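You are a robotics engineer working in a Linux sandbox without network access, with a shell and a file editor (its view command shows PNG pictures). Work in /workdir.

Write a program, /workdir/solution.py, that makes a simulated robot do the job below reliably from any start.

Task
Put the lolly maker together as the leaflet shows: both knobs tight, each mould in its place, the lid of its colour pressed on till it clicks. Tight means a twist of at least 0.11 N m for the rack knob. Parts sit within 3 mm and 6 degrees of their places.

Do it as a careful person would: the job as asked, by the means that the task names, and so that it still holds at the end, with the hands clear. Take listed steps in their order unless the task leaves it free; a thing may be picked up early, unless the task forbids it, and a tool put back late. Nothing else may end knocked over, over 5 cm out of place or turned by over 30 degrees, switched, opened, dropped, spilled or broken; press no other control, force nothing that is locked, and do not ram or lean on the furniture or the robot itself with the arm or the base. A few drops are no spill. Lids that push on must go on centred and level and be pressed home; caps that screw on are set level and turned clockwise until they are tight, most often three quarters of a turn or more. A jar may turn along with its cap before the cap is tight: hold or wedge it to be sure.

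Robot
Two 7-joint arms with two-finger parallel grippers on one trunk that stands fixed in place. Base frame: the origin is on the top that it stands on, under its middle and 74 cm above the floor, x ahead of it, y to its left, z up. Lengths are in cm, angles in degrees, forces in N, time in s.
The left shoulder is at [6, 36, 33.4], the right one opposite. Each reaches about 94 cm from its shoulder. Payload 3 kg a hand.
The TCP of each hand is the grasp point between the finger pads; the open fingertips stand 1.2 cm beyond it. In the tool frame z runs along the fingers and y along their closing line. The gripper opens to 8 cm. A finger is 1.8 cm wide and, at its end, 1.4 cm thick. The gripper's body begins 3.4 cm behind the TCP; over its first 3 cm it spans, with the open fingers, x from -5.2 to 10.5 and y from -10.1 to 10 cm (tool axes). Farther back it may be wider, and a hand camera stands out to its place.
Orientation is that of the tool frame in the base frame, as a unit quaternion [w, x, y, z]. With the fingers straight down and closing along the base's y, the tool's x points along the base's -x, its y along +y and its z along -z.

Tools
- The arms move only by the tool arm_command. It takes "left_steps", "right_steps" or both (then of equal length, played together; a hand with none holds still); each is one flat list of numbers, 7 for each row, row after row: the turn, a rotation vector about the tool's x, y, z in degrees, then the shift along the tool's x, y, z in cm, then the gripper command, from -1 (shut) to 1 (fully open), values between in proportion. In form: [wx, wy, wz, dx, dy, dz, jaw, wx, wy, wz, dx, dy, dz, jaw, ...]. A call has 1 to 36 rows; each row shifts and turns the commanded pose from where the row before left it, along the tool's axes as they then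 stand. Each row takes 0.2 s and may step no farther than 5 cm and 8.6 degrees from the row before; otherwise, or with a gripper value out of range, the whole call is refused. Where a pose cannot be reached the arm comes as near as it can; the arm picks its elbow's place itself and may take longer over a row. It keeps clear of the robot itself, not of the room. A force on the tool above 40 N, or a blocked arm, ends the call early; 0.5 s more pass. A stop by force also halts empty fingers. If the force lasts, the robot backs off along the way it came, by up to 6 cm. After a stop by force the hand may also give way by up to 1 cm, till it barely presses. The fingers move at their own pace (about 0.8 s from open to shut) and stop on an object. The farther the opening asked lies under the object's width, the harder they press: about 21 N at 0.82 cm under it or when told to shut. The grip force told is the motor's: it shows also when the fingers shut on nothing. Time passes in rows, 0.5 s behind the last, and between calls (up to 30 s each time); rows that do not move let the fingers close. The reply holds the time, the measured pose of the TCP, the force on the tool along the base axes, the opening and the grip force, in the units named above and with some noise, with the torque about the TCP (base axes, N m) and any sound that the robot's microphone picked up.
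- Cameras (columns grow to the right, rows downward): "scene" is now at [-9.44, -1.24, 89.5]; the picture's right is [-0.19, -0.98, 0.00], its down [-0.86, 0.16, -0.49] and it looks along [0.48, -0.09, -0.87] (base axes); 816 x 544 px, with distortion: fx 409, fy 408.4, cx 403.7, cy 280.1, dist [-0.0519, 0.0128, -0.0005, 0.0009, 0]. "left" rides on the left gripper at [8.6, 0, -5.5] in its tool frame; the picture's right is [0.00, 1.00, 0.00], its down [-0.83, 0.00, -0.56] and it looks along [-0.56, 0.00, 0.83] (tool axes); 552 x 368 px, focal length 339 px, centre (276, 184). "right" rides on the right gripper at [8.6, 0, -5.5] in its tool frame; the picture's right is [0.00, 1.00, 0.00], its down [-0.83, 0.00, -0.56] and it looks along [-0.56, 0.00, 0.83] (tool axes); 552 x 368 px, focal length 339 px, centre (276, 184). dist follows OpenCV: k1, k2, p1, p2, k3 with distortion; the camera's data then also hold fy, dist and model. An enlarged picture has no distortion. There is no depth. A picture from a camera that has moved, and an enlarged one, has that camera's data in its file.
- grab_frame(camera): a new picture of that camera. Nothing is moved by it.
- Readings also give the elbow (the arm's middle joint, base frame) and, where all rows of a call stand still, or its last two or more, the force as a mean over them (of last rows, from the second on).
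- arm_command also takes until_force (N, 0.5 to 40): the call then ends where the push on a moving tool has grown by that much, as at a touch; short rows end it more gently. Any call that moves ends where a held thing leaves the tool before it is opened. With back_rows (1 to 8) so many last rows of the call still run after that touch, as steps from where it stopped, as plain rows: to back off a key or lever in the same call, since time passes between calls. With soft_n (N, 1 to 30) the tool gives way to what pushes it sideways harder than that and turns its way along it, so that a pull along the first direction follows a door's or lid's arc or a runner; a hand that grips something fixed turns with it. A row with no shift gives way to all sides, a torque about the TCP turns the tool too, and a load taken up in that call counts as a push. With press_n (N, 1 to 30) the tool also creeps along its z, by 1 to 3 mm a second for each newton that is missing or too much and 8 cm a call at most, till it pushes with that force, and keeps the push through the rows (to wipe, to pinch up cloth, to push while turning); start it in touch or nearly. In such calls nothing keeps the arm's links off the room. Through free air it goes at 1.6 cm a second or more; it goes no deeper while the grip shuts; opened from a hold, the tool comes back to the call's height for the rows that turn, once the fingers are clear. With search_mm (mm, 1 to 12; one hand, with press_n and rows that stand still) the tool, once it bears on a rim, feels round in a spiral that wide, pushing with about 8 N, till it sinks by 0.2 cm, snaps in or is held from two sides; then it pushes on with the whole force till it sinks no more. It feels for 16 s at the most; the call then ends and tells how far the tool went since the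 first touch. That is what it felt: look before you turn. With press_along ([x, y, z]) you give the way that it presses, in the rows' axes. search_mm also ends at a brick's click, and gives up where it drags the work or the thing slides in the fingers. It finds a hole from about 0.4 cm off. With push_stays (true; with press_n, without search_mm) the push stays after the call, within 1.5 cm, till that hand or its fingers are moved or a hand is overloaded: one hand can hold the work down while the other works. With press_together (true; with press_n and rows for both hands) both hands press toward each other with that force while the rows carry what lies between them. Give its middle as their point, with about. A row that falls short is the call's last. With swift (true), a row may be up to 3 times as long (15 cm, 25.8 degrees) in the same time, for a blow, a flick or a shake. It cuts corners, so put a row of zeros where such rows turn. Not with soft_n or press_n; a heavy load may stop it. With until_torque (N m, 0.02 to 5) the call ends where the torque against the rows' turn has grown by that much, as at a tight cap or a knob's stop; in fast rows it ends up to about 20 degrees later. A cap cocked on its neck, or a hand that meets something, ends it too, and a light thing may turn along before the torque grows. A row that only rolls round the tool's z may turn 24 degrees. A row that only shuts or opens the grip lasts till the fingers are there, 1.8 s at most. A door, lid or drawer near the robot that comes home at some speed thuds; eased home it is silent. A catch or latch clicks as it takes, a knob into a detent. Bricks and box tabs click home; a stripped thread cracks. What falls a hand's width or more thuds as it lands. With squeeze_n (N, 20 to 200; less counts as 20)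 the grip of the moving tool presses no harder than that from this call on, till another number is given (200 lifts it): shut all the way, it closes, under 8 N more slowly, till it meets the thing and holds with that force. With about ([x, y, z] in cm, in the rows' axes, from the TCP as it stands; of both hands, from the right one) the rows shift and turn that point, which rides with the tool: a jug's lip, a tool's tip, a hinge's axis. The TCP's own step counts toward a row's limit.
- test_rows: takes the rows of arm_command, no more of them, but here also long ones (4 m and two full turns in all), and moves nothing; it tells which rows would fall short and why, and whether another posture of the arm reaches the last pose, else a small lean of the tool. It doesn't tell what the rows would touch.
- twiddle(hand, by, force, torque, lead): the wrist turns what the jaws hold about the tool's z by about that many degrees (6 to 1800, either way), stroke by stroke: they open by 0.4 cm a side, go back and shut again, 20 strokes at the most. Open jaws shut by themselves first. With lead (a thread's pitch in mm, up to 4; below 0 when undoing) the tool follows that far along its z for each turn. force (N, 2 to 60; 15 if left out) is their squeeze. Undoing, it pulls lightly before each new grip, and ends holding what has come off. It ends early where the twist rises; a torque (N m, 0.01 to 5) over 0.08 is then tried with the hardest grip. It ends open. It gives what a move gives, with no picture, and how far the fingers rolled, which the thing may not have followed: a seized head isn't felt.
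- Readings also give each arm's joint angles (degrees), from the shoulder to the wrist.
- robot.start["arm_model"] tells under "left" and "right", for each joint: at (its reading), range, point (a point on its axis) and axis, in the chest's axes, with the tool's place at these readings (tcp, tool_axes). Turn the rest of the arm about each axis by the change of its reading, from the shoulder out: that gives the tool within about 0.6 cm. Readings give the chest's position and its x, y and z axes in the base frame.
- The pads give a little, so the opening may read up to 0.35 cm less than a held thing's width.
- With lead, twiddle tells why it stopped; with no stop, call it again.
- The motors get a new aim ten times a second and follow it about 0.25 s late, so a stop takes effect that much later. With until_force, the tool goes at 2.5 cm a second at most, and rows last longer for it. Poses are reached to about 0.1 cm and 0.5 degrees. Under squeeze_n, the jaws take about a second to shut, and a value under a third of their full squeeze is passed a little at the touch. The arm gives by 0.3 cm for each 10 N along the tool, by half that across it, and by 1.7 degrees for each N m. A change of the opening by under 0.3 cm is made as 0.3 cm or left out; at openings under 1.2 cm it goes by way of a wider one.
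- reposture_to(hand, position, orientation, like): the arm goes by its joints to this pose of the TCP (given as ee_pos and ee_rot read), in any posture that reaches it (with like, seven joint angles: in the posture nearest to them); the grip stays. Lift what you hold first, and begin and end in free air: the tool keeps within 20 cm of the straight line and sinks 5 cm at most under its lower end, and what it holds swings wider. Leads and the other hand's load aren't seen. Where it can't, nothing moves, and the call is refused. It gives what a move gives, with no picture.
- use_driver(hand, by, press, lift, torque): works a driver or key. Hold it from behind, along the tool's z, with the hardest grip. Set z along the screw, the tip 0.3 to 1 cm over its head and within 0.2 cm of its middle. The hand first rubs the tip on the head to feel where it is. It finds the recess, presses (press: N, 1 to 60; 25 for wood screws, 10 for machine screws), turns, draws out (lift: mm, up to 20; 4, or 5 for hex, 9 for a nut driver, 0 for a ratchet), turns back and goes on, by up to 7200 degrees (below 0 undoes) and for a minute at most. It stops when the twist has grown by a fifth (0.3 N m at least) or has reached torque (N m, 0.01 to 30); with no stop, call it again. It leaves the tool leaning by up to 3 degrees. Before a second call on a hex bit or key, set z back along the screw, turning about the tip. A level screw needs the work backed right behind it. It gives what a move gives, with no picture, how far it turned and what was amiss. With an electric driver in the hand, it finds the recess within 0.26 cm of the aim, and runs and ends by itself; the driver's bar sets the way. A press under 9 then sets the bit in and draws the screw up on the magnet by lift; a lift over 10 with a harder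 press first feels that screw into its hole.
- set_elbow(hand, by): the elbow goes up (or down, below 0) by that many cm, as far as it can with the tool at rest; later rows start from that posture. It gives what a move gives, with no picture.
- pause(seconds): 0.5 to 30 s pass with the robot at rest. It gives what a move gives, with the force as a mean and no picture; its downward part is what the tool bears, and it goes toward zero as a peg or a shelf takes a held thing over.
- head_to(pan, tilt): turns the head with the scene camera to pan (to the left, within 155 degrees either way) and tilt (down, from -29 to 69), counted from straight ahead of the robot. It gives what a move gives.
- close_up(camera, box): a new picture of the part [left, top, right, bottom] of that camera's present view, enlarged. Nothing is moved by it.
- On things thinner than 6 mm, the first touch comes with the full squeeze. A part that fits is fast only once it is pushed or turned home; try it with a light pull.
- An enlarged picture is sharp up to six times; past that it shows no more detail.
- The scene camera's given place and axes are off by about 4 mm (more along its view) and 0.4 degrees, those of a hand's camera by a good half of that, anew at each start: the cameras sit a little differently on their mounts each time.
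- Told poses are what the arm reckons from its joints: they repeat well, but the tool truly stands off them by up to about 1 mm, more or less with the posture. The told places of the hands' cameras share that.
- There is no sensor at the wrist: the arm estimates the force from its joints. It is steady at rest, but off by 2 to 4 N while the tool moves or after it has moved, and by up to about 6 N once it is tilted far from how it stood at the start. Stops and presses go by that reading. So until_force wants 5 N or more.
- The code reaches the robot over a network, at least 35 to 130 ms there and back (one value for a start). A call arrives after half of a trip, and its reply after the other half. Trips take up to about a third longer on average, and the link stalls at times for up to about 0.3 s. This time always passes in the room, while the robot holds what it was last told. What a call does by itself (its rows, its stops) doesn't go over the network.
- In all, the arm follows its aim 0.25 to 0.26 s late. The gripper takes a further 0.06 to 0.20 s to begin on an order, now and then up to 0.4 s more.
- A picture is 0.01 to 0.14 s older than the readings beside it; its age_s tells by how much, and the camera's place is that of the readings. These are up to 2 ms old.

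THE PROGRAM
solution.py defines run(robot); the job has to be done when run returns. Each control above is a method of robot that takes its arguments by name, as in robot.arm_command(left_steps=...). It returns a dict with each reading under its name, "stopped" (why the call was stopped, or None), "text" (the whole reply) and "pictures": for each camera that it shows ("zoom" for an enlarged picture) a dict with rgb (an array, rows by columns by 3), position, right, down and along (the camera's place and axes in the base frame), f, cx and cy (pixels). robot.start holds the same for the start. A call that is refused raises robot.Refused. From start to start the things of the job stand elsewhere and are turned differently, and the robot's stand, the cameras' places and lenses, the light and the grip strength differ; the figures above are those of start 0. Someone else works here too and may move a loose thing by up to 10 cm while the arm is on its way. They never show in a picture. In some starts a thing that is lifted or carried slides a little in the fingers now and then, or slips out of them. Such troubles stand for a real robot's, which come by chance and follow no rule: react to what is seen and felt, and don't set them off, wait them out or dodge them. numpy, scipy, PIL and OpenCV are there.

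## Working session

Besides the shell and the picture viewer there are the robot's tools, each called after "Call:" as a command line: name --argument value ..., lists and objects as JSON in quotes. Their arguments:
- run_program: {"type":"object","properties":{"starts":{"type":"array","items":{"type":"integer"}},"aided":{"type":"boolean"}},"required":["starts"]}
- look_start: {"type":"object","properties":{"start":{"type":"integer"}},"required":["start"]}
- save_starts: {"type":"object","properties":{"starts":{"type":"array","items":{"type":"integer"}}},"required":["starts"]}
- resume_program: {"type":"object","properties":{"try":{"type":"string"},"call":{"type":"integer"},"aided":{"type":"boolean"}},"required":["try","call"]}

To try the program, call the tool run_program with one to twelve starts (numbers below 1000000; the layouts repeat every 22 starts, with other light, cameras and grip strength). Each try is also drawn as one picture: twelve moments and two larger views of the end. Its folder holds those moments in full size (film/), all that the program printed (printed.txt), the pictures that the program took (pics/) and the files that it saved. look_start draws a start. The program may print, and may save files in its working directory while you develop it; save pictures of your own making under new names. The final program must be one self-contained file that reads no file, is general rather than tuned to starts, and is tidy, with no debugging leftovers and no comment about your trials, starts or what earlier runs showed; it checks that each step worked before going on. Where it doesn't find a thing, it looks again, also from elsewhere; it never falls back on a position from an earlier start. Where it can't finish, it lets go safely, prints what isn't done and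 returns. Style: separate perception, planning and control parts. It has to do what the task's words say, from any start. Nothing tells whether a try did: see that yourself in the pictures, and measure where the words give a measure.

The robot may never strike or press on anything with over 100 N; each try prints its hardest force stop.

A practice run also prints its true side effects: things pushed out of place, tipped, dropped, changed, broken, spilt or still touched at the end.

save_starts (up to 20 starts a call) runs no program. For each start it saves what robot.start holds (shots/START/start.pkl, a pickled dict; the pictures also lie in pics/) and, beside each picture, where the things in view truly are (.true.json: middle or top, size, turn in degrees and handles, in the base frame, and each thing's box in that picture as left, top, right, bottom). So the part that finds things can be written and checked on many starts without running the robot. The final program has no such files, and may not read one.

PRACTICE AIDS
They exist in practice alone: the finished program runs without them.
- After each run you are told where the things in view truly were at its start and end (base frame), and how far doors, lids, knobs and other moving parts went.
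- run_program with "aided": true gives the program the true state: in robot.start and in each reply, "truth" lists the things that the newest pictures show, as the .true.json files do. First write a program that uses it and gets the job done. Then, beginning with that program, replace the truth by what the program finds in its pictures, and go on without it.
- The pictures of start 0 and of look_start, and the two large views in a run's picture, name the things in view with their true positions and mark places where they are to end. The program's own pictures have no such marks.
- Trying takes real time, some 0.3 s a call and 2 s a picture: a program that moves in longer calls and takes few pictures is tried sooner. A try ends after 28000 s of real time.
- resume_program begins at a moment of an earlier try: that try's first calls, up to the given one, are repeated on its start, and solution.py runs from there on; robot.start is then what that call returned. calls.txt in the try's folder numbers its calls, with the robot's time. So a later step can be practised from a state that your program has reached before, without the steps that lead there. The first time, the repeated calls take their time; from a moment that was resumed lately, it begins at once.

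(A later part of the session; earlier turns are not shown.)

```bash
cd /workdir && ls && wc -l src/* && cat src/00_base.py src/05_things.py
```

```text
_e.py
build.py
colstat.py
core.py
d1.py
d2.py
d3.py
devhead.py
e1.py
e2.py
elib.py
lib0.py
meas.py
mont.py
mt.py
off.py
pics
runs
shots
solution.py
src
start0
t1.py
t2.py
t3.py
t4.py
t5.py
v
  194 src/00_base.py
   61 src/05_things.py
  289 src/10_views.py
  286 src/12_search.py
   28 src/15_world.py
  250 src/20_kin.py
  106 src/30_control.py
   52 src/32_motion.py
   38 src/35_eyes.py
  181 src/40_scout.py
 1485 total
"""Puts the lolly maker together: rack, two knobs, six moulds, six lids.

Lengths are in cm, angles in degrees and forces in N, in the robot's base frame.
The file has five parts: geometry, perception, planning, control and the job.
"""
import itertools
from dataclasses import dataclass, field

import cv2
import numpy as np
from scipy import ndimage
from scipy.spatial.transform import Rotation

# ======================================================================
# Geometry
# ======================================================================

X, Y, Z = np.eye(3)
HANDS = ("left", "right")


class Trouble(Exception):
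    """A step did not work; the caller may look again and retry."""


def vec(*values):
    return np.array(values, float)


def norm(v):
    return np.linalg.norm(v, axis=-1)


def unit(v):
    return v / np.maximum(norm(v), 1e-9)[..., None]


def turn(axis, degrees):
    return Rotation.from_rotvec(np.multiply(axis, degrees), degrees=True).as_matrix()


def rotvec(rot):
    return Rotation.from_matrix(rot).as_rotvec(degrees=True)


def angle_between(a, b):
    return np.degrees(np.arccos(np.clip(np.sum(unit(a) * unit(b), -1), -1, 1)))


def swing(a, b):
    """The shortest rotation that takes direction a to direction b."""
    return turn(unit(np.cross(a, b) + 1e-9 * X), angle_between(a, b))


def direction(heading, tilt=90.0):
    """The unit vector that leans from the vertical by tilt, toward heading."""
    return turn(Z, heading) @ turn(Y, tilt) @ Z


def heading_of(v):
    return np.degrees(np.arctan2(v[1], v[0]))


class Pose:
    """A rigid placement: position p and rotation matrix R."""

    def __init__(self, p=(0, 0, 0), R=np.eye(3)):
        self.p, self.R = np.array(p, float), np.array(R, float)

    def __matmul__(self, other):
        return Pose(self.p + self.R @ other.p, self.R @ other.R)

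    def __call__(self, points):
        return np.asarray(points) @ self.R.T + self.p

    def local(self, points):
        return (np.asarray(points) - self.p) @ self.R

    def inverse(self):
        return Pose(-self.R.T @ self.p, self.R.T)

    def shifted(self, by):
        return Pose(self.p + by, self.R)

    @property
    def axis(self):
        return self.R[:, 2]

    @property
    def yaw(self):
        return heading_of(self.R[:, 0])

    @property
    def tilt(self):
        return angle_between(self.axis, Z)


def flat_pose(x, y, z, yaw):
    return Pose((x, y, z), turn(Z, yaw))


def axis_pose(p, axis):
    return Pose(p, swing(Z, axis))


def pointing_down(yaw, pitch=0.0):
    """Tool rotation with the fingers down and the hand's camera looking toward yaw."""
    return turn(Z, yaw) @ np.diag([-1.0, 1.0, -1.0]) @ turn(Y, pitch)


class Box:
    def __init__(self, pose, half):
        self.pose, self.half = pose, np.array(half, float)
        self.reach = norm(self.half)

    def moved(self, by):
        return Box(by @ self.pose, self.half)

    def distance(self, points):
        over = np.abs(self.pose.local(points)) - self.half
        return norm(np.maximum(over, 0)) + np.minimum(over.max(-1), 0)

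    def corners(self):
        return self.pose(np.array(list(itertools.product((-1, 1), repeat=3))) * self.half)

    def surface(self, spacing):
        ticks = [np.linspace(-h, h, int(np.ceil(2 * h / spacing)) + 1) for h in self.half]
        grid = np.stack(np.meshgrid(*ticks), -1).reshape(-1, 3)
        return self.pose(grid[(np.abs(grid) > self.half - 1e-6).any(1)])


class Cone:
    """A truncated cone along its pose's z, from (z0, r0) to (z1, r1)."""

    def __init__(self, pose, z0, r0, z1, r1):
        self.pose, self.ends = pose, (z0, r0, z1, r1)
        self.reach = np.hypot(max(abs(z0), abs(z1)), max(r0, r1))

    def moved(self, by):
        return Cone(by @ self.pose, *self.ends)

    def distance(self, points):
        z0, r0, z1, r1 = self.ends
        q = self.pose.local(points)
        side = norm(q[..., :2]) - np.interp(q[..., 2], (z0, z1), (r0, r1))
        end = np.maximum(z0 - q[..., 2], q[..., 2] - z1)
        return np.hypot(np.maximum(side, 0), np.maximum(end, 0)) + np.minimum(np.maximum(side, end), 0)

    def corners(self, count=24):
        z0, r0, z1, r1 = self.ends
        return self.pose(np.vstack([circle(r0, z0, count), circle(r1, z1, count)]))


def circle(radius, z, count, centre=(0, 0)):
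    a = np.arange(count) * 2 * np.pi / count
    return np.stack([centre[0] + radius * np.cos(a), centre[1] + radius * np.sin(a), np.full(count, z)], 1)


def box_between(low, high):
    low, high = vec(*low), vec(*high)
    return Box(Pose((low + high) / 2), np.abs(high - low) / 2)


def distance_to(solids, points):
    """Signed distance from each point to the nearest of the solids."""
    points = np.asarray(points)
    best = np.full(points.shape[:-1], 99.0)
    flat = points.reshape(-1, 3)
    low, high = flat.min(0), flat.max(0)
    for solid in solids:
        if norm(solid.pose.p - np.clip(solid.pose.p, low, high)) < solid.reach + 12:
            best = np.minimum(best, solid.distance(points))
    return best


# The gripper, in its tool frame.
CAMERA_AT = vec(8.6, 0, -5.5)
CAMERA_PITCH = 34.16
FINGERTIP = 1.2
EMPTY = 0.12    # an opening under this holds nothing
HAND_BODY = [
    box_between((-2.0, -10.1, -3.4), (2.0, 10.1, -12.0)),
    box_between((-5.2, -1.5, -4.5), (-2.0, 1.5, -8.1)),
    Box(Pose((8.9, 0, -6.75), turn(Y, -CAMERA_PITCH)), (1.2, 1.5, 1.2)),
    Box(Pose((5.1, 0, -8.4), turn(Y, -22)), (3.0, 0.5, 0.5)),
]


def finger_boxes(gap):
    return [box_between((-x, side * (gap / 2 + inner), z0), (x, side * (gap / 2 + outer), z1))
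            for side in (-1, 1)
            for x, inner, outer, z0, z1 in ((0.9, 0.0, 1.45, FINGERTIP, -0.6),
                                            (1.0, 0.8, 1.95, -0.75, -1.5),
                                            (1.05, 1.1, 2.55, -1.7, -3.4))]


# The things of the job, each in its own frame.
HOME = Pose()
COLOURS = ("red", "yellow", "green")
PLATE_TOP, POST_TOP, STUD_TOP, RACK_THICK = 0.8, 4.0, 6.0, 0.8
RACK_TOP = POST_TOP + RACK_THICK
STUDS = [(-10.8, 0.0), (10.8, 0.0)]
SEATS = [(x, y) for y in (2.9, -2.9) for x in (-5.6, 0.0, 5.6)]
BORE = 1.65
MOULD_HEIGHT, KNOB_HEIGHT, HANDLE_TOP, STICK_END = 6.6, 1.5, 3.4, -4.8
TRAY_TOP, TRAY_HALF, TRAY_RIM, HOLDER_TOP = 0.8, vec(13.5, 13.0), 0.8, 5.6
LEAFLET_SIZE, LEAFLET_LEAN = (42.0, 29.7), 30.0
LEAFLET_FACE = Pose((0, 0, 0.5), turn(X, 90 - LEAFLET_LEAN))


def upright_at(x, y):
    return Pose((x, y, 0))


SOLIDS = {
    "mould": [Cone(HOME, 0, 1.3, MOULD_HEIGHT, 1.75)],
    "lid": [Cone(HOME, 0.4, 0.73, HANDLE_TOP, 0.73), Cone(HOME, 0, 2.1, 0.4, 2.1), Cone(HOME, -0.6, 1.42, 0, 1.52),
            box_between((-0.5, -0.2, STICK_END), (0.5, 0.2, -0.6))],
    "knob": [Cone(HOME, 0, 1.31, KNOB_HEIGHT, 1.31)],
    "rack": [box_between((-8.4, -5.4, 0), (8.4, 5.4, RACK_THICK)), box_between((-10.8, -1.2, 0), (10.8, 1.2, RACK_THICK)),
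             *(Cone(upright_at(*at), 0, 1.3, RACK_THICK, 1.3) for at in STUDS)],
    "stand": [box_between((-12.5, -5.8, 0), (12.5, 5.8, PLATE_TOP)),
              *(Cone(upright_at(*at), PLATE_TOP, 1.1, POST_TOP, 0.9) for at in STUDS),
              *(Cone(upright_at(*at), POST_TOP, 0.3, STUD_TOP, 0.3) for at in STUDS)],
    "tray": [box_between((*-TRAY_HALF, 0), (*TRAY_HALF, TRAY_TOP))],
    "holders": [box_between((-10.0, y - 1.7, TRAY_TOP), (10.0, y + 1.7, HOLDER_TOP)) for y in (0.0, 7.5)],
    "leaflet": [box_between((-21.0, 0, -0.4), (21.0, 29.7, 0)).moved(LEAFLET_FACE),
                box_between((-21.0, 0, 0), (21.0, 18.8, 0.5)), box_between((-15.0, 8.0, 0), (15.0, 17.0, 14.0))],
}
MIDDLE = {"mould": MOULD_HEIGHT / 2, "lid": -0.7, "knob": KNOB_HEIGHT / 2}


@dataclass(eq=False)
class Thing:
    kind: str
    colour: str
    pose: Pose

    @property
    def solids(self):
        return [solid.moved(self.pose) for solid in SOLIDS[self.kind]]

    @property
    def centre(self):
        return self.pose((0, 0, MIDDLE.get(self.kind, 0)))

    def at(self, pose):
        return Thing(self.kind, self.colour, pose)

    def __str__(self):
        return f"{self.colour} {self.kind}" if self.colour in COLOURS else self.kind


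def solids_of(things):
    return [solid for thing in things for solid in thing.solids]
```

```bash
cd /workdir && cat src/10_views.py
```

```text
# ======================================================================
# Perception: pictures and outlines
# ======================================================================

CAMERA_IN_TOOL = Pose(CAMERA_AT, turn(Y, -CAMERA_PITCH) @ turn(Z, 90))
TABLE_TINT = vec(0.885, 1.0, 0.865)


def ramp(value, start, end):
    return np.clip((value - start) / (end - start), 0, 1)


def to_hsv(rgb):
    hue, sat, val = cv2.split(cv2.cvtColor(rgb, cv2.COLOR_RGB2HSV))
    return np.where(hue > 300, hue - 360, hue), sat, val


def table_tint(rgb):
    """The median colour of the table's green in a picture, or None if little of it shows."""
    small = cv2.resize(rgb, None, fx=0.25, fy=0.25, interpolation=cv2.INTER_AREA).astype(np.float32) / 255
    hue, sat, val = to_hsv(small)
    table = (hue > 70) & (hue < 175) & (sat > 0.07) & (sat < 0.25) & (val > 0.2)
    return np.median(small[table] / small[table][:, 1:2], 0) if table.mean() > 0.08 else None


def colour_maps(rgb):
    """How surely each pixel of a white-balanced picture belongs to each material."""
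    smooth = cv2.GaussianBlur(rgb, (0, 0), 0.8)
    hue, sat, val = to_hsv(smooth)
    lit = ramp(val, 0.025, 0.06)

    def band(low, high, soft):
        return ramp(hue, low - soft, low + soft) * ramp(hue, high + soft, high - soft) * lit

    yellow = band(30, 62, 2) * ramp(hue + 14 * sat, 42.5, 46.5) * ramp(sat, 0.3, 0.45)
    table = band(62, 185, 12) * ramp(sat, 0.04, 0.08) * ramp(sat, 0.34, 0.24)
    level = np.median(val[table > 0.7]) if (table > 0.7).mean() > 0.03 else np.median(val)
    maps = {"red": band(-25, 14, 3) * ramp(sat, 0.3, 0.5),
            "yellow": yellow,
            "green": band(105, 175, 8) * ramp(sat, 0.24, 0.4),
            "blue": band(195, 245, 6) * ramp(sat, 0.24, 0.4),
            "wood": band(17, 42, 3) * ramp(sat, 0.2, 0.34) * (1 - yellow),
            "table": table,
            "bright": np.log(val + 0.03) / 0.45}
    grey = ramp(sat, 0.26, 0.18) * (1 - table)
    maps.update(grey=grey, white=grey * ramp(val / level, 1.0, 1.2), slate=grey * ramp(val / level, 1.3, 1.1),
                paper=1 - table)
    return {name: value.astype(np.float32) for name, value in maps.items()}


def sample(image, uv):
    uv = uv.astype(np.float32)
    return cv2.remap(image, uv[..., 0], uv[..., 1], cv2.INTER_LINEAR, borderMode=cv2.BORDER_REPLICATE)


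def told_pose(picture):
    axes = np.transpose([picture["right"], picture["down"], picture["along"]])
    return Pose(picture["position"], Rotation.from_matrix(axes).as_matrix())


@dataclass
class Camera:
    """What has been learnt about one camera in this run."""
    name: str
    slack: float
    mount: Pose = field(default_factory=Pose)
    tint: np.ndarray = field(default_factory=TABLE_TINT.copy)


class View:
    """One picture, with its camera's place and its colour maps."""

    def __init__(self, picture, camera):
        self.camera, self.told = camera, told_pose(picture)
        self.f, self.middle = picture["f"], vec(picture["cx"], picture["cy"])
        rgb = picture["rgb"]
        if picture.get("dist") is not None:
            lens = np.array([[self.f, 0, picture["cx"]], [0, picture["fy"], picture["cy"]], [0, 0, 1]])
            plain = np.array([[self.f, 0, picture["cx"]], [0, self.f, picture["cy"]], [0, 0, 1]])
            rgb = cv2.undistort(rgb, lens, np.array(picture["dist"]), None, plain)
        tint = table_tint(rgb) if self.f < 700 else None
        if tint is not None:
            camera.tint = tint
        self.rgb = (rgb * (TABLE_TINT / camera.tint / 255)).astype(np.float32)
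        self.maps = colour_maps(self.rgb)
        self.open = np.ones(rgb.shape[:2], np.uint8)

    @property
    def pose(self):
        return self.told @ self.camera.mount

    @property
    def tool(self):
        return self.told @ CAMERA_IN_TOOL.inverse()

    def project(self, points):
        q = self.pose.local(points)
        return self.middle + self.f * q[..., :2] / np.maximum(q[..., 2:], 0.5) - 0.5

    def scale(self, point):
        """Pixels to the centimetre at a point."""
        return self.f / max(self.pose.local(point)[2], 1.0)

    def shows(self, uv):
        height, width = self.open.shape
        u, v = np.rint(uv[..., 0]).astype(int), np.rint(uv[..., 1]).astype(int)
        inside = (u > 1) & (u < width - 2) & (v > 1) & (v < height - 2)
        return inside & (self.open[v.clip(0, height - 1), u.clip(0, width - 1)] > 0)

    def paint(self, image, corners, value):
        hull = cv2.convexHull(np.rint(self.project(corners).clip(-4000, 4000) * 8).astype(np.int32))
        cv2.fillConvexPoly(image, hull, value, shift=3)

    def mask_robot(self, gap, centres, radii):
        """Leaves out the camera's own fingers, if it has any, and the balls that cover the arms."""
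        for box in finger_boxes(gap) if gap is not None else ():
            self.paint(self.open, Box(self.tool @ box.pose, box.half + 0.25).corners(), 0)
        for centre, radius in zip(centres, radii):
            sight = centre - self.pose.p
            if sight @ self.pose.axis > 1.5 * radius:
                self.paint(self.open, axis_pose(centre, sight)(circle(radius, 0, 12)), 0)

    def on_level(self, uv, z):
        """Where the rays through these pixels reach the height z."""
        rays = np.column_stack([(uv + 0.5 - self.middle) / self.f, np.ones(len(uv))]) @ self.pose.R.T
        return self.pose.p + rays * (z - self.pose.p[2]) / np.minimum(rays[:, 2:], -0.05)

    def silhouette(self, solids):
        image = np.zeros(self.open.shape, np.uint8)
        for solid in solids:
            self.paint(image, solid.corners(), 1)
        return image


def hidden_by(solids, points, eye):
    """Which points the eye cannot see for the boxes round the solids."""
    hidden = np.zeros(len(points), bool)
    middle = points.mean(0)
    spread, sight = norm(points - middle).max(), unit(eye - middle)
    for solid in solids:
        if norm(np.cross(solid.pose.p - middle, sight)) > solid.reach + spread:
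            continue
        if isinstance(solid, Cone):
            z0, r0, z1, r1 = solid.ends
            radius = 0.93 * max(r0, r1)
            solid = Box(solid.pose @ Pose((0, 0, (z0 + z1) / 2)), (radius, radius, (z1 - z0) / 2))
        start = solid.pose.local(points)
        way = unit(solid.pose.local(eye) - start) + 1e-9
        a, b = (-solid.half - start) / way, (solid.half - start) / way
        hidden |= np.maximum(np.minimum(a, b).max(1), 0.25) < np.maximum(a, b).min(1)
    return hidden


class Hull:
    """The convex outline of some corners in a view."""

    def __init__(self, view, corners):
        uv = view.project(corners)
        order = cv2.convexHull(uv.astype(np.float32), returnPoints=False)[:, 0]
        self.corners, self.uv = corners[np.append(order, order[0])], uv[np.append(order, order[0])]
        edges = np.diff(self.uv, axis=0)
        self.normals = unit(np.stack([edges[:, 1], -edges[:, 0]], 1))
        self.along = np.append(0, np.cumsum(norm(edges)))

    def points(self, spacing):
        at = np.arange(spacing / 2, max(self.along[-1], spacing), spacing)
        edge = (np.searchsorted(self.along, at) - 1).clip(0, len(self.normals) - 1)
        return np.stack([np.interp(at, self.along, c) for c in self.corners.T], 1), self.normals[edge]

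    def holds(self, uv):
        return (uv @ self.normals.T < (self.uv[:-1] * self.normals).sum(1)).all(1)


def plate_corners():
    radius = 1.8
    return np.vstack([circle(radius, PLATE_TOP, 32, (x * (12.5 - radius), y * (5.8 - radius)))
                      for x in (-1, 1) for y in (-1, 1)])


FIGURES = {kind: [solid.corners() for solid in solids] for kind, solids in SOLIDS.items()}
FIGURES.update(stand=[plate_corners()], leaflet=FIGURES["leaflet"][:2],
               tray=[Box(Pose((0, 0, TRAY_TOP)), (*(TRAY_HALF - TRAY_RIM), 0)).corners()])
OPENINGS = {"rack": [(circle(BORE, 0, 32, at), circle(BORE, RACK_THICK - 0.12, 32, at)) for at in SEATS]}


def outline(thing, view):
    """Points on the thing's silhouette and the outward directions there."""
    hulls = [Hull(view, thing.pose(corners)) for corners in FIGURES[thing.kind]]
    spacing = max(2.5, 0.12 * view.scale(thing.centre), hulls[0].along[-1] / 200)
    found = []
    for hull in hulls:
        points, normals = hull.points(spacing)
        outside = view.project(points) + 1.5 * normals
        keep = ~np.any([other.holds(outside) for other in hulls], 0)
        found.append((points[keep], normals[keep]))
    for rims in OPENINGS.get(thing.kind, ()):
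        for rim, facing in itertools.permutations([Hull(view, thing.pose(corners)) for corners in rims]):
            points, normals = rim.points(spacing)
            keep = facing.holds(view.project(points))
            found.append((points[keep], -normals[keep]))
    return np.vstack([points for points, _ in found]), np.vstack([normals for _, normals in found])


def find_edges(view, material, uv, normals, reach):
    """How far along each normal the material really ends (pixels), and whether it does."""
    step = max(0.75, reach / 12)
    count = int(reach / step) + 4
    offsets = (np.arange(-count, count) + 0.5) * step
    profile = sample(view.maps[material], uv[:, None] + offsets[:, None] * normals[:, None])
    total = np.pad(np.cumsum(profile, 1), ((0, 0), (1, 0)))
    fall = np.minimum((2 * total[:, 3:-3] - total[:, :-6] - total[:, 6:]) / 3, 1.5)
    places = np.arange(3 - count, count - 2) * step
    best = (fall * (1 - 0.45 * np.abs(places) / reach)).argmax(1)
    near = places[best][:, None] + np.arange(-3, 4) * 0.7
    change = norm(np.diff(sample(view.rgb, uv[:, None] + near[..., None] * normals[:, None]), axis=1)) ** 3 + 1e-12
    return (change * (near[:, 1:] - 0.35)).sum(1) / change.sum(1), fall[np.arange(len(uv)), best] > 0.35


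@dataclass
class Fit:
    thing: Thing
    support: float
    seen: float

    @property
    def good(self):
        return self.support > 0.6 and self.seen > 0.2


FREE, LEVEL, RESTING = (3, 3, 3, 40, 40, 40), (3, 3, 1, 0.01, 0.01, 40), (3, 3, 0.02, 0.01, 0.01, 40)
MATERIAL = {"stand": "bright", "tray": "grey", "leaflet": "paper", "holders": "wood"}


def fit(thing, views, freedom=FREE, reaches=(0.8, 0.5, 0.3, 0.2, 0.12), around=(), attached=(), learn=None):
    """Moves a model until its outline lies on the edges in the views.

    freedom is the doubt about its start (cm along, degrees about the base axes). The solids around
    may hide it; attached things, given in its frame, move with it. Each view may be off by its
    camera's slack; with learn, that camera's place on its mount is solved for as well.
    """
    first = thing
    doubt = np.concatenate([freedom[:3], np.radians(freedom[3:]), [0.25] * 3, [np.radians(0.25)] * 3,
                            np.repeat([0.03 if learn else view.camera.slack for view in views], 2)])
    state, support, seen = np.zeros(len(doubt)), 0.0, 0.0
    for reach in reaches:
        rows, misses, scales, counts = [], [], [], np.zeros(2)
        pieces = [thing, *(other.at(thing.pose @ other.pose) for other in attached)]
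        for (k, view), piece in itertools.product(enumerate(views), pieces):
            points, normals = outline(piece, view)
            material = MATERIAL.get(piece.kind, piece.colour)
            scale, eye = view.scale(thing.centre), view.pose
            uv = view.project(points) + state[12 + 2 * k:14 + 2 * k] * scale
            hiding = [*around, *solids_of(other for other in pieces if other is not piece)]
            visible = view.shows(uv) & ~hidden_by(hiding, points, eye.p)
            counts += visible.sum(), len(points)
            if not visible.any():
                continue
            offset, found = find_edges(view, material, uv[visible], normals[visible], max(2.5, reach * scale))
            points, normals = points[visible][found], normals[visible][found]
            q = eye.local(points)
            slope = view.f / q[:, 2:] * np.column_stack([normals, -(normals * q[:, :2]).sum(1) / q[:, 2]])
            row = np.zeros((len(q), len(state)))
            row[:, :3] = slope @ eye.R.T
            row[:, 3:6] = np.cross(points - thing.centre, row[:, :3])
            if view.camera is learn:
                row[:, 6:12] = -np.hstack([slope, np.cross(q, slope)])
            row[:, 12 + 2 * k:14 + 2 * k] = normals * scale
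            rows.append(row)
            misses.append(offset[found])
            scales.append(np.full(len(q), scale))
        if sum(map(len, rows)) < 8:
            return Fit(first, 0.0, counts[0] / max(counts[1], 1))
        rows, misses, scales = np.vstack(rows), np.concatenate(misses), np.concatenate(scales)
        step = np.zeros(len(state))
        for width in (0.6, 0.3, 0.2):
            tolerance = np.maximum(0.8, width * reach * scales)
            weight = 1 / (1 + ((misses - rows @ step) / tolerance) ** 2) ** 2 / (2 * tolerance) ** 2
            step = np.linalg.solve(rows.T @ (weight[:, None] * rows) + np.diag(doubt ** -2.0),
                                   rows.T @ (weight * misses) - state / doubt ** 2)
        state += step
        spin = turn(step[3:6], np.degrees(1))
        thing = thing.at(Pose(thing.centre + step[:3] + spin @ (thing.pose.p - thing.centre), spin @ thing.pose.R))
        if learn:
            learn.mount = learn.mount @ Pose(step[6:9], turn(step[9:12], np.degrees(1)))
        support = (np.abs(misses - rows @ step) < np.maximum(1.3, 0.06 * scales)).sum() / counts[0]
        seen = counts[0] / counts[1]
    return Fit(thing, support, seen)
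```

```bash
cd /workdir && cat src/12_search.py src/15_world.py
```

```text
# ======================================================================
# Perception: finding the things
# ======================================================================

PART_COLOURS = (*COLOURS, "blue")


class Table:
    """The table's outline, from the green that the scene camera sees."""

    def __init__(self, view):
        green = cv2.morphologyEx((view.maps["table"] > 0.6) * view.open, cv2.MORPH_OPEN, np.ones((5, 5), np.uint8))
        _, labels, stats, _ = cv2.connectedComponentsWithStats(green)
        areas = stats[:, cv2.CC_STAT_AREA] * (np.arange(len(stats)) > 0)
        rows, columns = np.nonzero(areas[labels] > 0.1 * areas.max())
        if not len(rows):
            raise Trouble("the table does not show")
        points = view.on_level(np.column_stack([columns, rows]), 0)[:, :2]
        self.corners = cv2.convexHull(points.astype(np.float32))[:, 0].astype(float)
        edges = np.roll(self.corners, -1, 0) - self.corners
        self.normals = unit(np.stack([edges[:, 1], -edges[:, 0]], 1))

    def room(self, points):
        """How far inside the outline each point lies."""
        return ((self.corners * self.normals).sum(1) - np.asarray(points)[..., :2] @ self.normals.T).min(-1)

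    def grid(self, spacing, margin):
        ticks = [np.arange(low, high, spacing) for low, high in zip(self.corners.min(0), self.corners.max(0))]
        points = np.stack(np.meshgrid(*ticks, [0.0]), -1).reshape(-1, 3)
        return points[self.room(points) > margin]


def coloured_places(view, table, known):
    """The places on the table where the view shows a part's colour that no known thing accounts for."""
    coloured = (sum(view.maps[colour] for colour in PART_COLOURS) > 0.6) * unaccounted(view, known)
    rows, columns = np.nonzero(cv2.erode(coloured, np.ones((3, 3), np.uint8)))
    points = view.on_level(np.column_stack([columns, rows]), 3.0)
    points = np.unique(np.rint(points[table.room(points) > -1] / 3), axis=0) * 3
    return points * (1, 1, 0)


def spots_covering(points, radius):
    """A few spots such that every point is within the radius of one."""
    spots = []
    while len(points):
        near = norm(points[:, None] - points) < radius
        best = near[near.sum(1).argmax()]
        spots.append(points[best].mean(0))
        points = points[~best]
    return spots


def unaccounted(view, known):
    return view.open * (1 - cv2.dilate(view.silhouette(solids_of(known)), np.ones((5, 5), np.uint8)))


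def evidence(view, material, known=()):
    """Per pixel, the evidence for and against a material; what may merely hide it counts as neither."""
    covers = {*PART_COLOURS, "wood" if material in PART_COLOURS else material} - {material}
    found = view.maps[material]
    against = np.clip(1 - found - 0.85 * sum(view.maps[name] for name in covers), 0, 1)
    return np.dstack([found, against]) * unaccounted(view, known)[..., None]


class Area:
    """A grid of cells over part of the table, on which the views' evidence is added up."""

    def __init__(self, corners, cell):
        self.low, self.cell = np.min(corners, 0)[:2], cell
        self.size = tuple(int(n) + 1 for n in np.ptp(corners, axis=0)[:2] / cell)

    def votes(self, views, images, z):
        total = 0
        for view, image in zip(views, images):
            lens = np.array([[view.f, 0, view.middle[0] - 0.5], [0, view.f, view.middle[1] - 0.5], [0, 0, 1]])
            plane = np.transpose([self.cell * X, self.cell * Y, vec(*self.low, z) - view.pose.p])
            total = total + cv2.warpPerspective(image, lens @ view.pose.R.T @ plane, self.size,
                                                flags=cv2.INTER_LINEAR | cv2.WARP_INVERSE_MAP)
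        return total[..., 0], total[..., 1]

    def place(self, row, column):
        return self.low + self.cell * np.stack([column, row], -1)


def level_template(boxes, z, holes=(), band=99.0):
    """Points at one height inside the boxes (no deeper than band), and points just outside them."""
    points = np.stack(np.meshgrid(*[np.arange(-16.1, 16.1, 0.5)] * 2, [z]), -1).reshape(-1, 3)
    gap = distance_to([Box(Pose(box.pose.p * (1, 1, 0)), (*box.half[:2], 99)) for box in boxes], points)
    gap = np.max([gap, -band - gap, *(BORE - norm(points[:, :2] - hole) for hole in holes)], 0)
    return points[gap < -0.1], points[(gap > 0.3) & (gap < 1.3)]


def leaflet_template():
    def grid(xs, ys):
        return np.array([(x, y, 0.0) for x in xs for y in ys])
    across, beside, heights = range(-20, 21, 2), (-23.5, -22.5, 22.5, 23.5), (3, 12, 21, 28.5)
    return (np.vstack([LEAFLET_FACE(grid(across, heights)), grid(across, (1, 9, 17.5))]),
            np.vstack([LEAFLET_FACE(grid(across, [31.5])), LEAFLET_FACE(grid(beside, heights)),
                       grid(across, (-1.5, 20.5)), grid(beside, (1, 9, 17.5))]))


# For each large thing: its material, its template, and the angle after which it looks the same.
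RIM = level_template(SOLIDS["tray"], TRAY_TOP, band=TRAY_RIM)
TEMPLATES = {"stand": ("white", level_template(SOLIDS["stand"][:1], PLATE_TOP), 180),
             "rack": ("blue", level_template(SOLIDS["rack"][:2], RACK_THICK, SEATS), 180),
             "tray": ("wood", RIM, 180),
             "holders": ("wood", [np.vstack(p) for p in zip(RIM, level_template(SOLIDS["holders"], HOLDER_TOP))], 360),
             "leaflet": ("grey", leaflet_template(), 360)}
ATTACHED = {"holders": [Thing("tray", "wood", HOME)]}


def views_of(point, views, most=6):
    """The views that show a point best."""
    showing = [view for view in views if view.shows(view.project(point[None]))[0]]
    return sorted(showing, key=lambda view: -view.scale(point))[:most]


def find_large(kind, views, table, known=(), heights=(0.0,)):
    """The fit of a large thing at the place where its template matches best, or None."""
    material, (inside, outside), period = TEMPLATES[kind]
    area = Area(table.corners, 1.0 if kind == "leaflet" else 0.5)
    images = [evidence(view, material, known) for view in views]
    points = np.vstack([inside, outside])
    weights = np.repeat([0.5 / len(inside), -0.5 / len(outside)], [len(inside), len(outside)])
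    half = int(norm(points[:, :2]).max() / area.cell) + 1
    best, how = np.full(area.size[::-1], -9.0), np.zeros((*area.size[::-1], 2))
    for height in heights:
        levels = {z: area.votes(views, images, z + height) for z in np.unique(points[:, 2])}
        for yaw in np.arange(0, period, 3):
            cells = np.rint(points @ turn(Z, yaw).T / area.cell).astype(int) + half
            score = 0
            for z, (yes, no) in levels.items():
                kernel, here = np.zeros((2 * half + 1,) * 2, np.float32), points[:, 2] == z
                np.add.at(kernel, (cells[here, 1], cells[here, 0]), weights[here])
                score = score + cv2.filter2D((yes - no) / (yes + no + 0.5), -1, kernel, borderType=cv2.BORDER_CONSTANT)
            how[score > best] = height, yaw
            best = np.maximum(best, score)
    places = area.place(*np.indices(best.shape))
    best[table.room(places) < 0] = -9
    peak = np.unravel_index(best.argmax(), best.shape)
    log("  large", kind, places[peak], how[peak], best[peak])  #DEV
    if best[peak] < 0.2:
        return None
    thing = Thing(kind, material, flat_pose(*places[peak], *how[peak]))
    return fit(thing, views_of(thing.centre, views), LEVEL if kind == "rack" else RESTING, (1.2, 0.8, 0.5, 0.3, 0.2),
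               solids_of(known), ATTACHED.get(kind, ()))


def rings(*radii_and_heights):
    return np.vstack([circle(radius, z, 6 if radius else 1) for radius, z in radii_and_heights])


# For each small part: points inside it, points just outside it, and the tilts at which to look for it.
PROBES = {"mould": (rings((0.9, 0.5), (1.1, 3.3), (1.3, 6.1)),
                    rings((2.3, 1.0), (2.6, 5.6), (0, -1.0), (0, 7.6)), (0, 25, 55, 78, 90, 180)),
          "lid": (rings((1.6, 0.2), *((0, z) for z in (3, 2.2, 1.4, 0.2, -1, -1.8, -2.6, -3.4, -4.2))),
                  rings((2.0, 2.6), (1.8, -3.0), (3.0, 0.2), (0, 4.6), (0, -6.0)), (0, 15, 45, 70, 85, 100, 115, 130, 155)),
          "knob": (rings((0.9, 0.35), (0.9, 1.15)), rings((2.1, 0.75), (0, -0.9), (0, 2.4)), (0, 30, 60, 90))}


def guesses(kind, volume, area, anchors, count):
    """The poses of a part that agree best with the voted volume, all different."""
    inside, outside, tilts = PROBES[kind]
    points = np.vstack([inside, outside]) - (0, 0, MIDDLE[kind] * (kind != "lid"))
    weights = np.repeat([1 / len(inside), -0.35 / len(outside)], [len(inside), len(outside)])
    axes = np.array([direction(heading, tilt) for tilt in tilts for heading in range(0, 360, 20 if tilt % 180 else 360)])
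    offsets = np.rint([points @ swing(Z, axis).T / area.cell for axis in axes]).astype(int)[..., ::-1]
    pad = np.abs(offsets).max()
    padded = np.pad(volume, pad, constant_values=-1)
    strides = np.array(padded.strides) // padded.itemsize
    starts = (anchors + pad) @ strides
    scores = np.array([padded.ravel()[starts[:, None] + offset @ strides] @ weights for offset in offsets])
    places = np.column_stack([area.place(anchors[:, 1], anchors[:, 2]), (anchors[:, 0] + 0.5) * area.cell])
    found = []
    for _ in range(count):
        a, k = np.unravel_index(scores.argmax(), scores.shape)
        if scores[a, k] < 0.2:
            break
        found.append(axis_pose(places[k] - axes[a] * MIDDLE[kind] * (kind != "lid"), axes[a]))
        scores[np.ix_(angle_between(axes, axes[a]) < 40, norm(places - places[k]) < 2.2)] = -9
    return found


def is_possible(part, others):
    """Whether a part could be there, above the table and not inside something else."""
    inside = PROBES[part.kind][0]
    points = part.pose(inside[inside[:, 2] > 0] if part.kind == "lid" and part.pose.tilt < 20 else inside)
    return points[:, 2].min() > -0.2 and distance_to(solids_of(others), points).min() > -0.3


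def explained(part, views, images):
    """How much fresh colour (square cm, summed over the views) the part accounts for, and what share of it that is."""
    gain = size = 0.0
    for view, image in zip(views, images):
        if view.shows(view.project(part.centre[None]))[0]:
            yes, no = image[view.silhouette(part.solids) > 0].sum(0) / view.scale(part.centre) ** 2
            gain, size = gain + yes - 1.5 * no, size + yes + no + 1.0
    return gain, gain / max(size, 1e-6)


def propose(colour, views, images, area, table):
    """Guesses at the parts of one colour, a few for each lump in the voted volume."""
    yes, no = np.swapaxes([area.votes(views, images, z) for z in np.arange(0.25, 11, 0.5)], 0, 1)
    volume = np.maximum((yes - 2.5 * no) / (yes + no + 0.7), -1)
    solid = (volume > 0.2) & (yes > 1.2) & (table.room(area.place(*np.indices(yes.shape[1:]))) > -3)
    labels, count = ndimage.label(solid, np.ones((3, 3, 3)))
    weights = ndimage.sum(yes, labels, range(1, count + 1))
    lumps = [np.argwhere(labels == k + 1) for k in np.argsort(-weights)[:8] if weights[k] > 15]
    return [Thing(kind, colour, pose) for lump in lumps for kind in (("knob",) if colour == "blue" else ("mould", "lid"))
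            for pose in guesses(kind, volume, area, lump[::len(lump) // 1500 + 1], 4)]


def find_parts(views, corners, table, known, remembered=()):
    """The moulds, lids and knobs over the area between the corners, apart from the known things.

    Remembered parts compete with fresh guesses, and are kept as they were where no view shows them.
    """
    area, found = Area(corners, 0.5), []
    for colour in PART_COLOURS:
        own = [part for part in remembered if part.colour == colour]
        tried, fits = [], []

        def fresh_evidence():
            same = [thing for thing in (*known, *found) if thing.colour == colour or thing.kind == "leaflet"]
            return [evidence(view, colour, same) for view in views]

        images = fresh_evidence()
        for _ in range(3):
            before = len(found)
            for guess in own + propose(colour, views, images, area, table):
                if not any(guess.kind == old.kind and norm(guess.centre - old.centre) < 0.6
                           and angle_between(guess.pose.axis, old.pose.axis) < 10 for old in tried):
                    tried.append(guess)
                    fits.append(fit(guess, views_of(guess.centre, views, 5), around=solids_of([*known, *found])))
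            while True:
                rated = [(*explained(f.thing, views, images), f) for f in fits
                         if f.support > 0.3 and is_possible(f.thing, [*known, *found])]
                rated = [(gain * (0.5 + f.support), f) for gain, share, f in rated if gain > 6 and share > 0.4]
                fits = [f for _, f in rated]
                if not rated:
                    break
                found.append(max(rated, key=lambda entry: entry[0])[1].thing)
                if _VERB[0]: _g, _f = max(rated, key=lambda entry: entry[0]); log("  part", _f.thing, _f.thing.centre, "tilt", _f.thing.pose.tilt, "gain", _g, "share", explained(_f.thing, views, images)[1], "sup", _f.support, len(tried))  #DEV
                images = fresh_evidence()
            if len(found) == before:
                break
        found += [part for part in own if is_possible(part, found) and explained(part, views, images)[1] > -0.2]
    return found


PLAN_PANEL = (5.5, 21.0, 0.0, 9.0)


def read_plan(view, leaflet):
    """The colour for each seat, from the leaflet's drawing of the finished maker from above; or None."""
    left, right, bottom, top = PLAN_PANEL
    step = 0.05
    panel = np.stack(np.meshgrid(np.arange(left, right, step), np.arange(bottom, top, step), [0.0]), -1)[:, :, 0]
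    uv = view.project((leaflet.pose @ LEAFLET_FACE)(panel))
    discs = []
    for colour in COLOURS:
        patch = ndimage.binary_fill_holes((sample(view.maps[colour], uv) > 0.5) & view.shows(uv))
        patch = cv2.morphologyEx(patch.astype(np.uint8), cv2.MORPH_OPEN, np.ones((9, 9), np.uint8))
        _, _, stats, middles = cv2.connectedComponentsWithStats(patch)
        discs += [(*(middle * step), colour) for stat, middle in zip(stats[1:], middles[1:])
                  if 1.4 < stat[cv2.CC_STAT_AREA] * step ** 2 < 5.0 and stat[2:4].max() * step < 2.7]
    discs.sort(key=lambda disc: -disc[1])
    rows = [sorted(discs[:3]), sorted(discs[3:])]
    if len(discs) != len(SEATS) or any(np.ptp([disc[1] for disc in row]) > 1.0 for row in rows):
        return None
    return [disc[2] for row in rows for disc in row]


def stripe_side(stand, views):
    """+1 or -1 for the side of the stand, along its y, that bears the blue stripe; 0 if neither shows it."""
    blue = {}
    for side in (-1, 1):
        band = stand.pose(np.array([(x, 5.85 * side, z) for x in np.arange(-4, 4.1, 0.5) for z in (0.3, 0.4, 0.5)]))
        facing = [view for view in views if unit(stand.pose.local(view.pose.p) - (0, 5.8 * side, 0))[1] * side > 0.2]
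        blue[side] = max([(sample(view.maps["blue"], view.project(band)[None]) * view.shows(view.project(band))).mean()
                          for view in facing], default=0.0)
    side = max(blue, key=blue.get)
    log("  stripe", blue)  #DEV
    return side if blue[side] > 0.15 + 2 * blue[-side] else 0


class World:
    """What is known, at present, about the things on the table."""

    def __init__(self):
        self.table = self.stand = self.leaflet = None
        self.fixtures = []    # the trays and the holders
        self.loose = []       # the rack and the parts that wait their turn
        self.mounted = []     # what has been put on the stand, in the stand's frame
        self.held = {}        # what each hand holds, in its tool frame
        self.unseen = LEAFLET_FACE((0, LEAFLET_SIZE[1], 0))[2] + 0.8    # below this height anything might stand

    def on_stand(self, thing):
        return thing.at(self.stand.pose @ thing.pose)

    @property
    def standing(self):
        """Everything but the loose and the held things."""
        return [thing for thing in (self.leaflet, self.stand) if thing] + self.fixtures + [*map(self.on_stand, self.mounted)]

    def solids(self, without=()):
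        solids = solids_of(thing for thing in self.standing + self.loose if thing not in without)
        return solids + [box_between((-150, -150, -1), (150, 150, self.unseen))] * (self.unseen > 0)

    def count(self, kind, colour=None):
        return sum(thing.kind == kind and colour in (None, thing.colour)
                   for thing in (*self.loose, *self.mounted, *self.held.values()))
```

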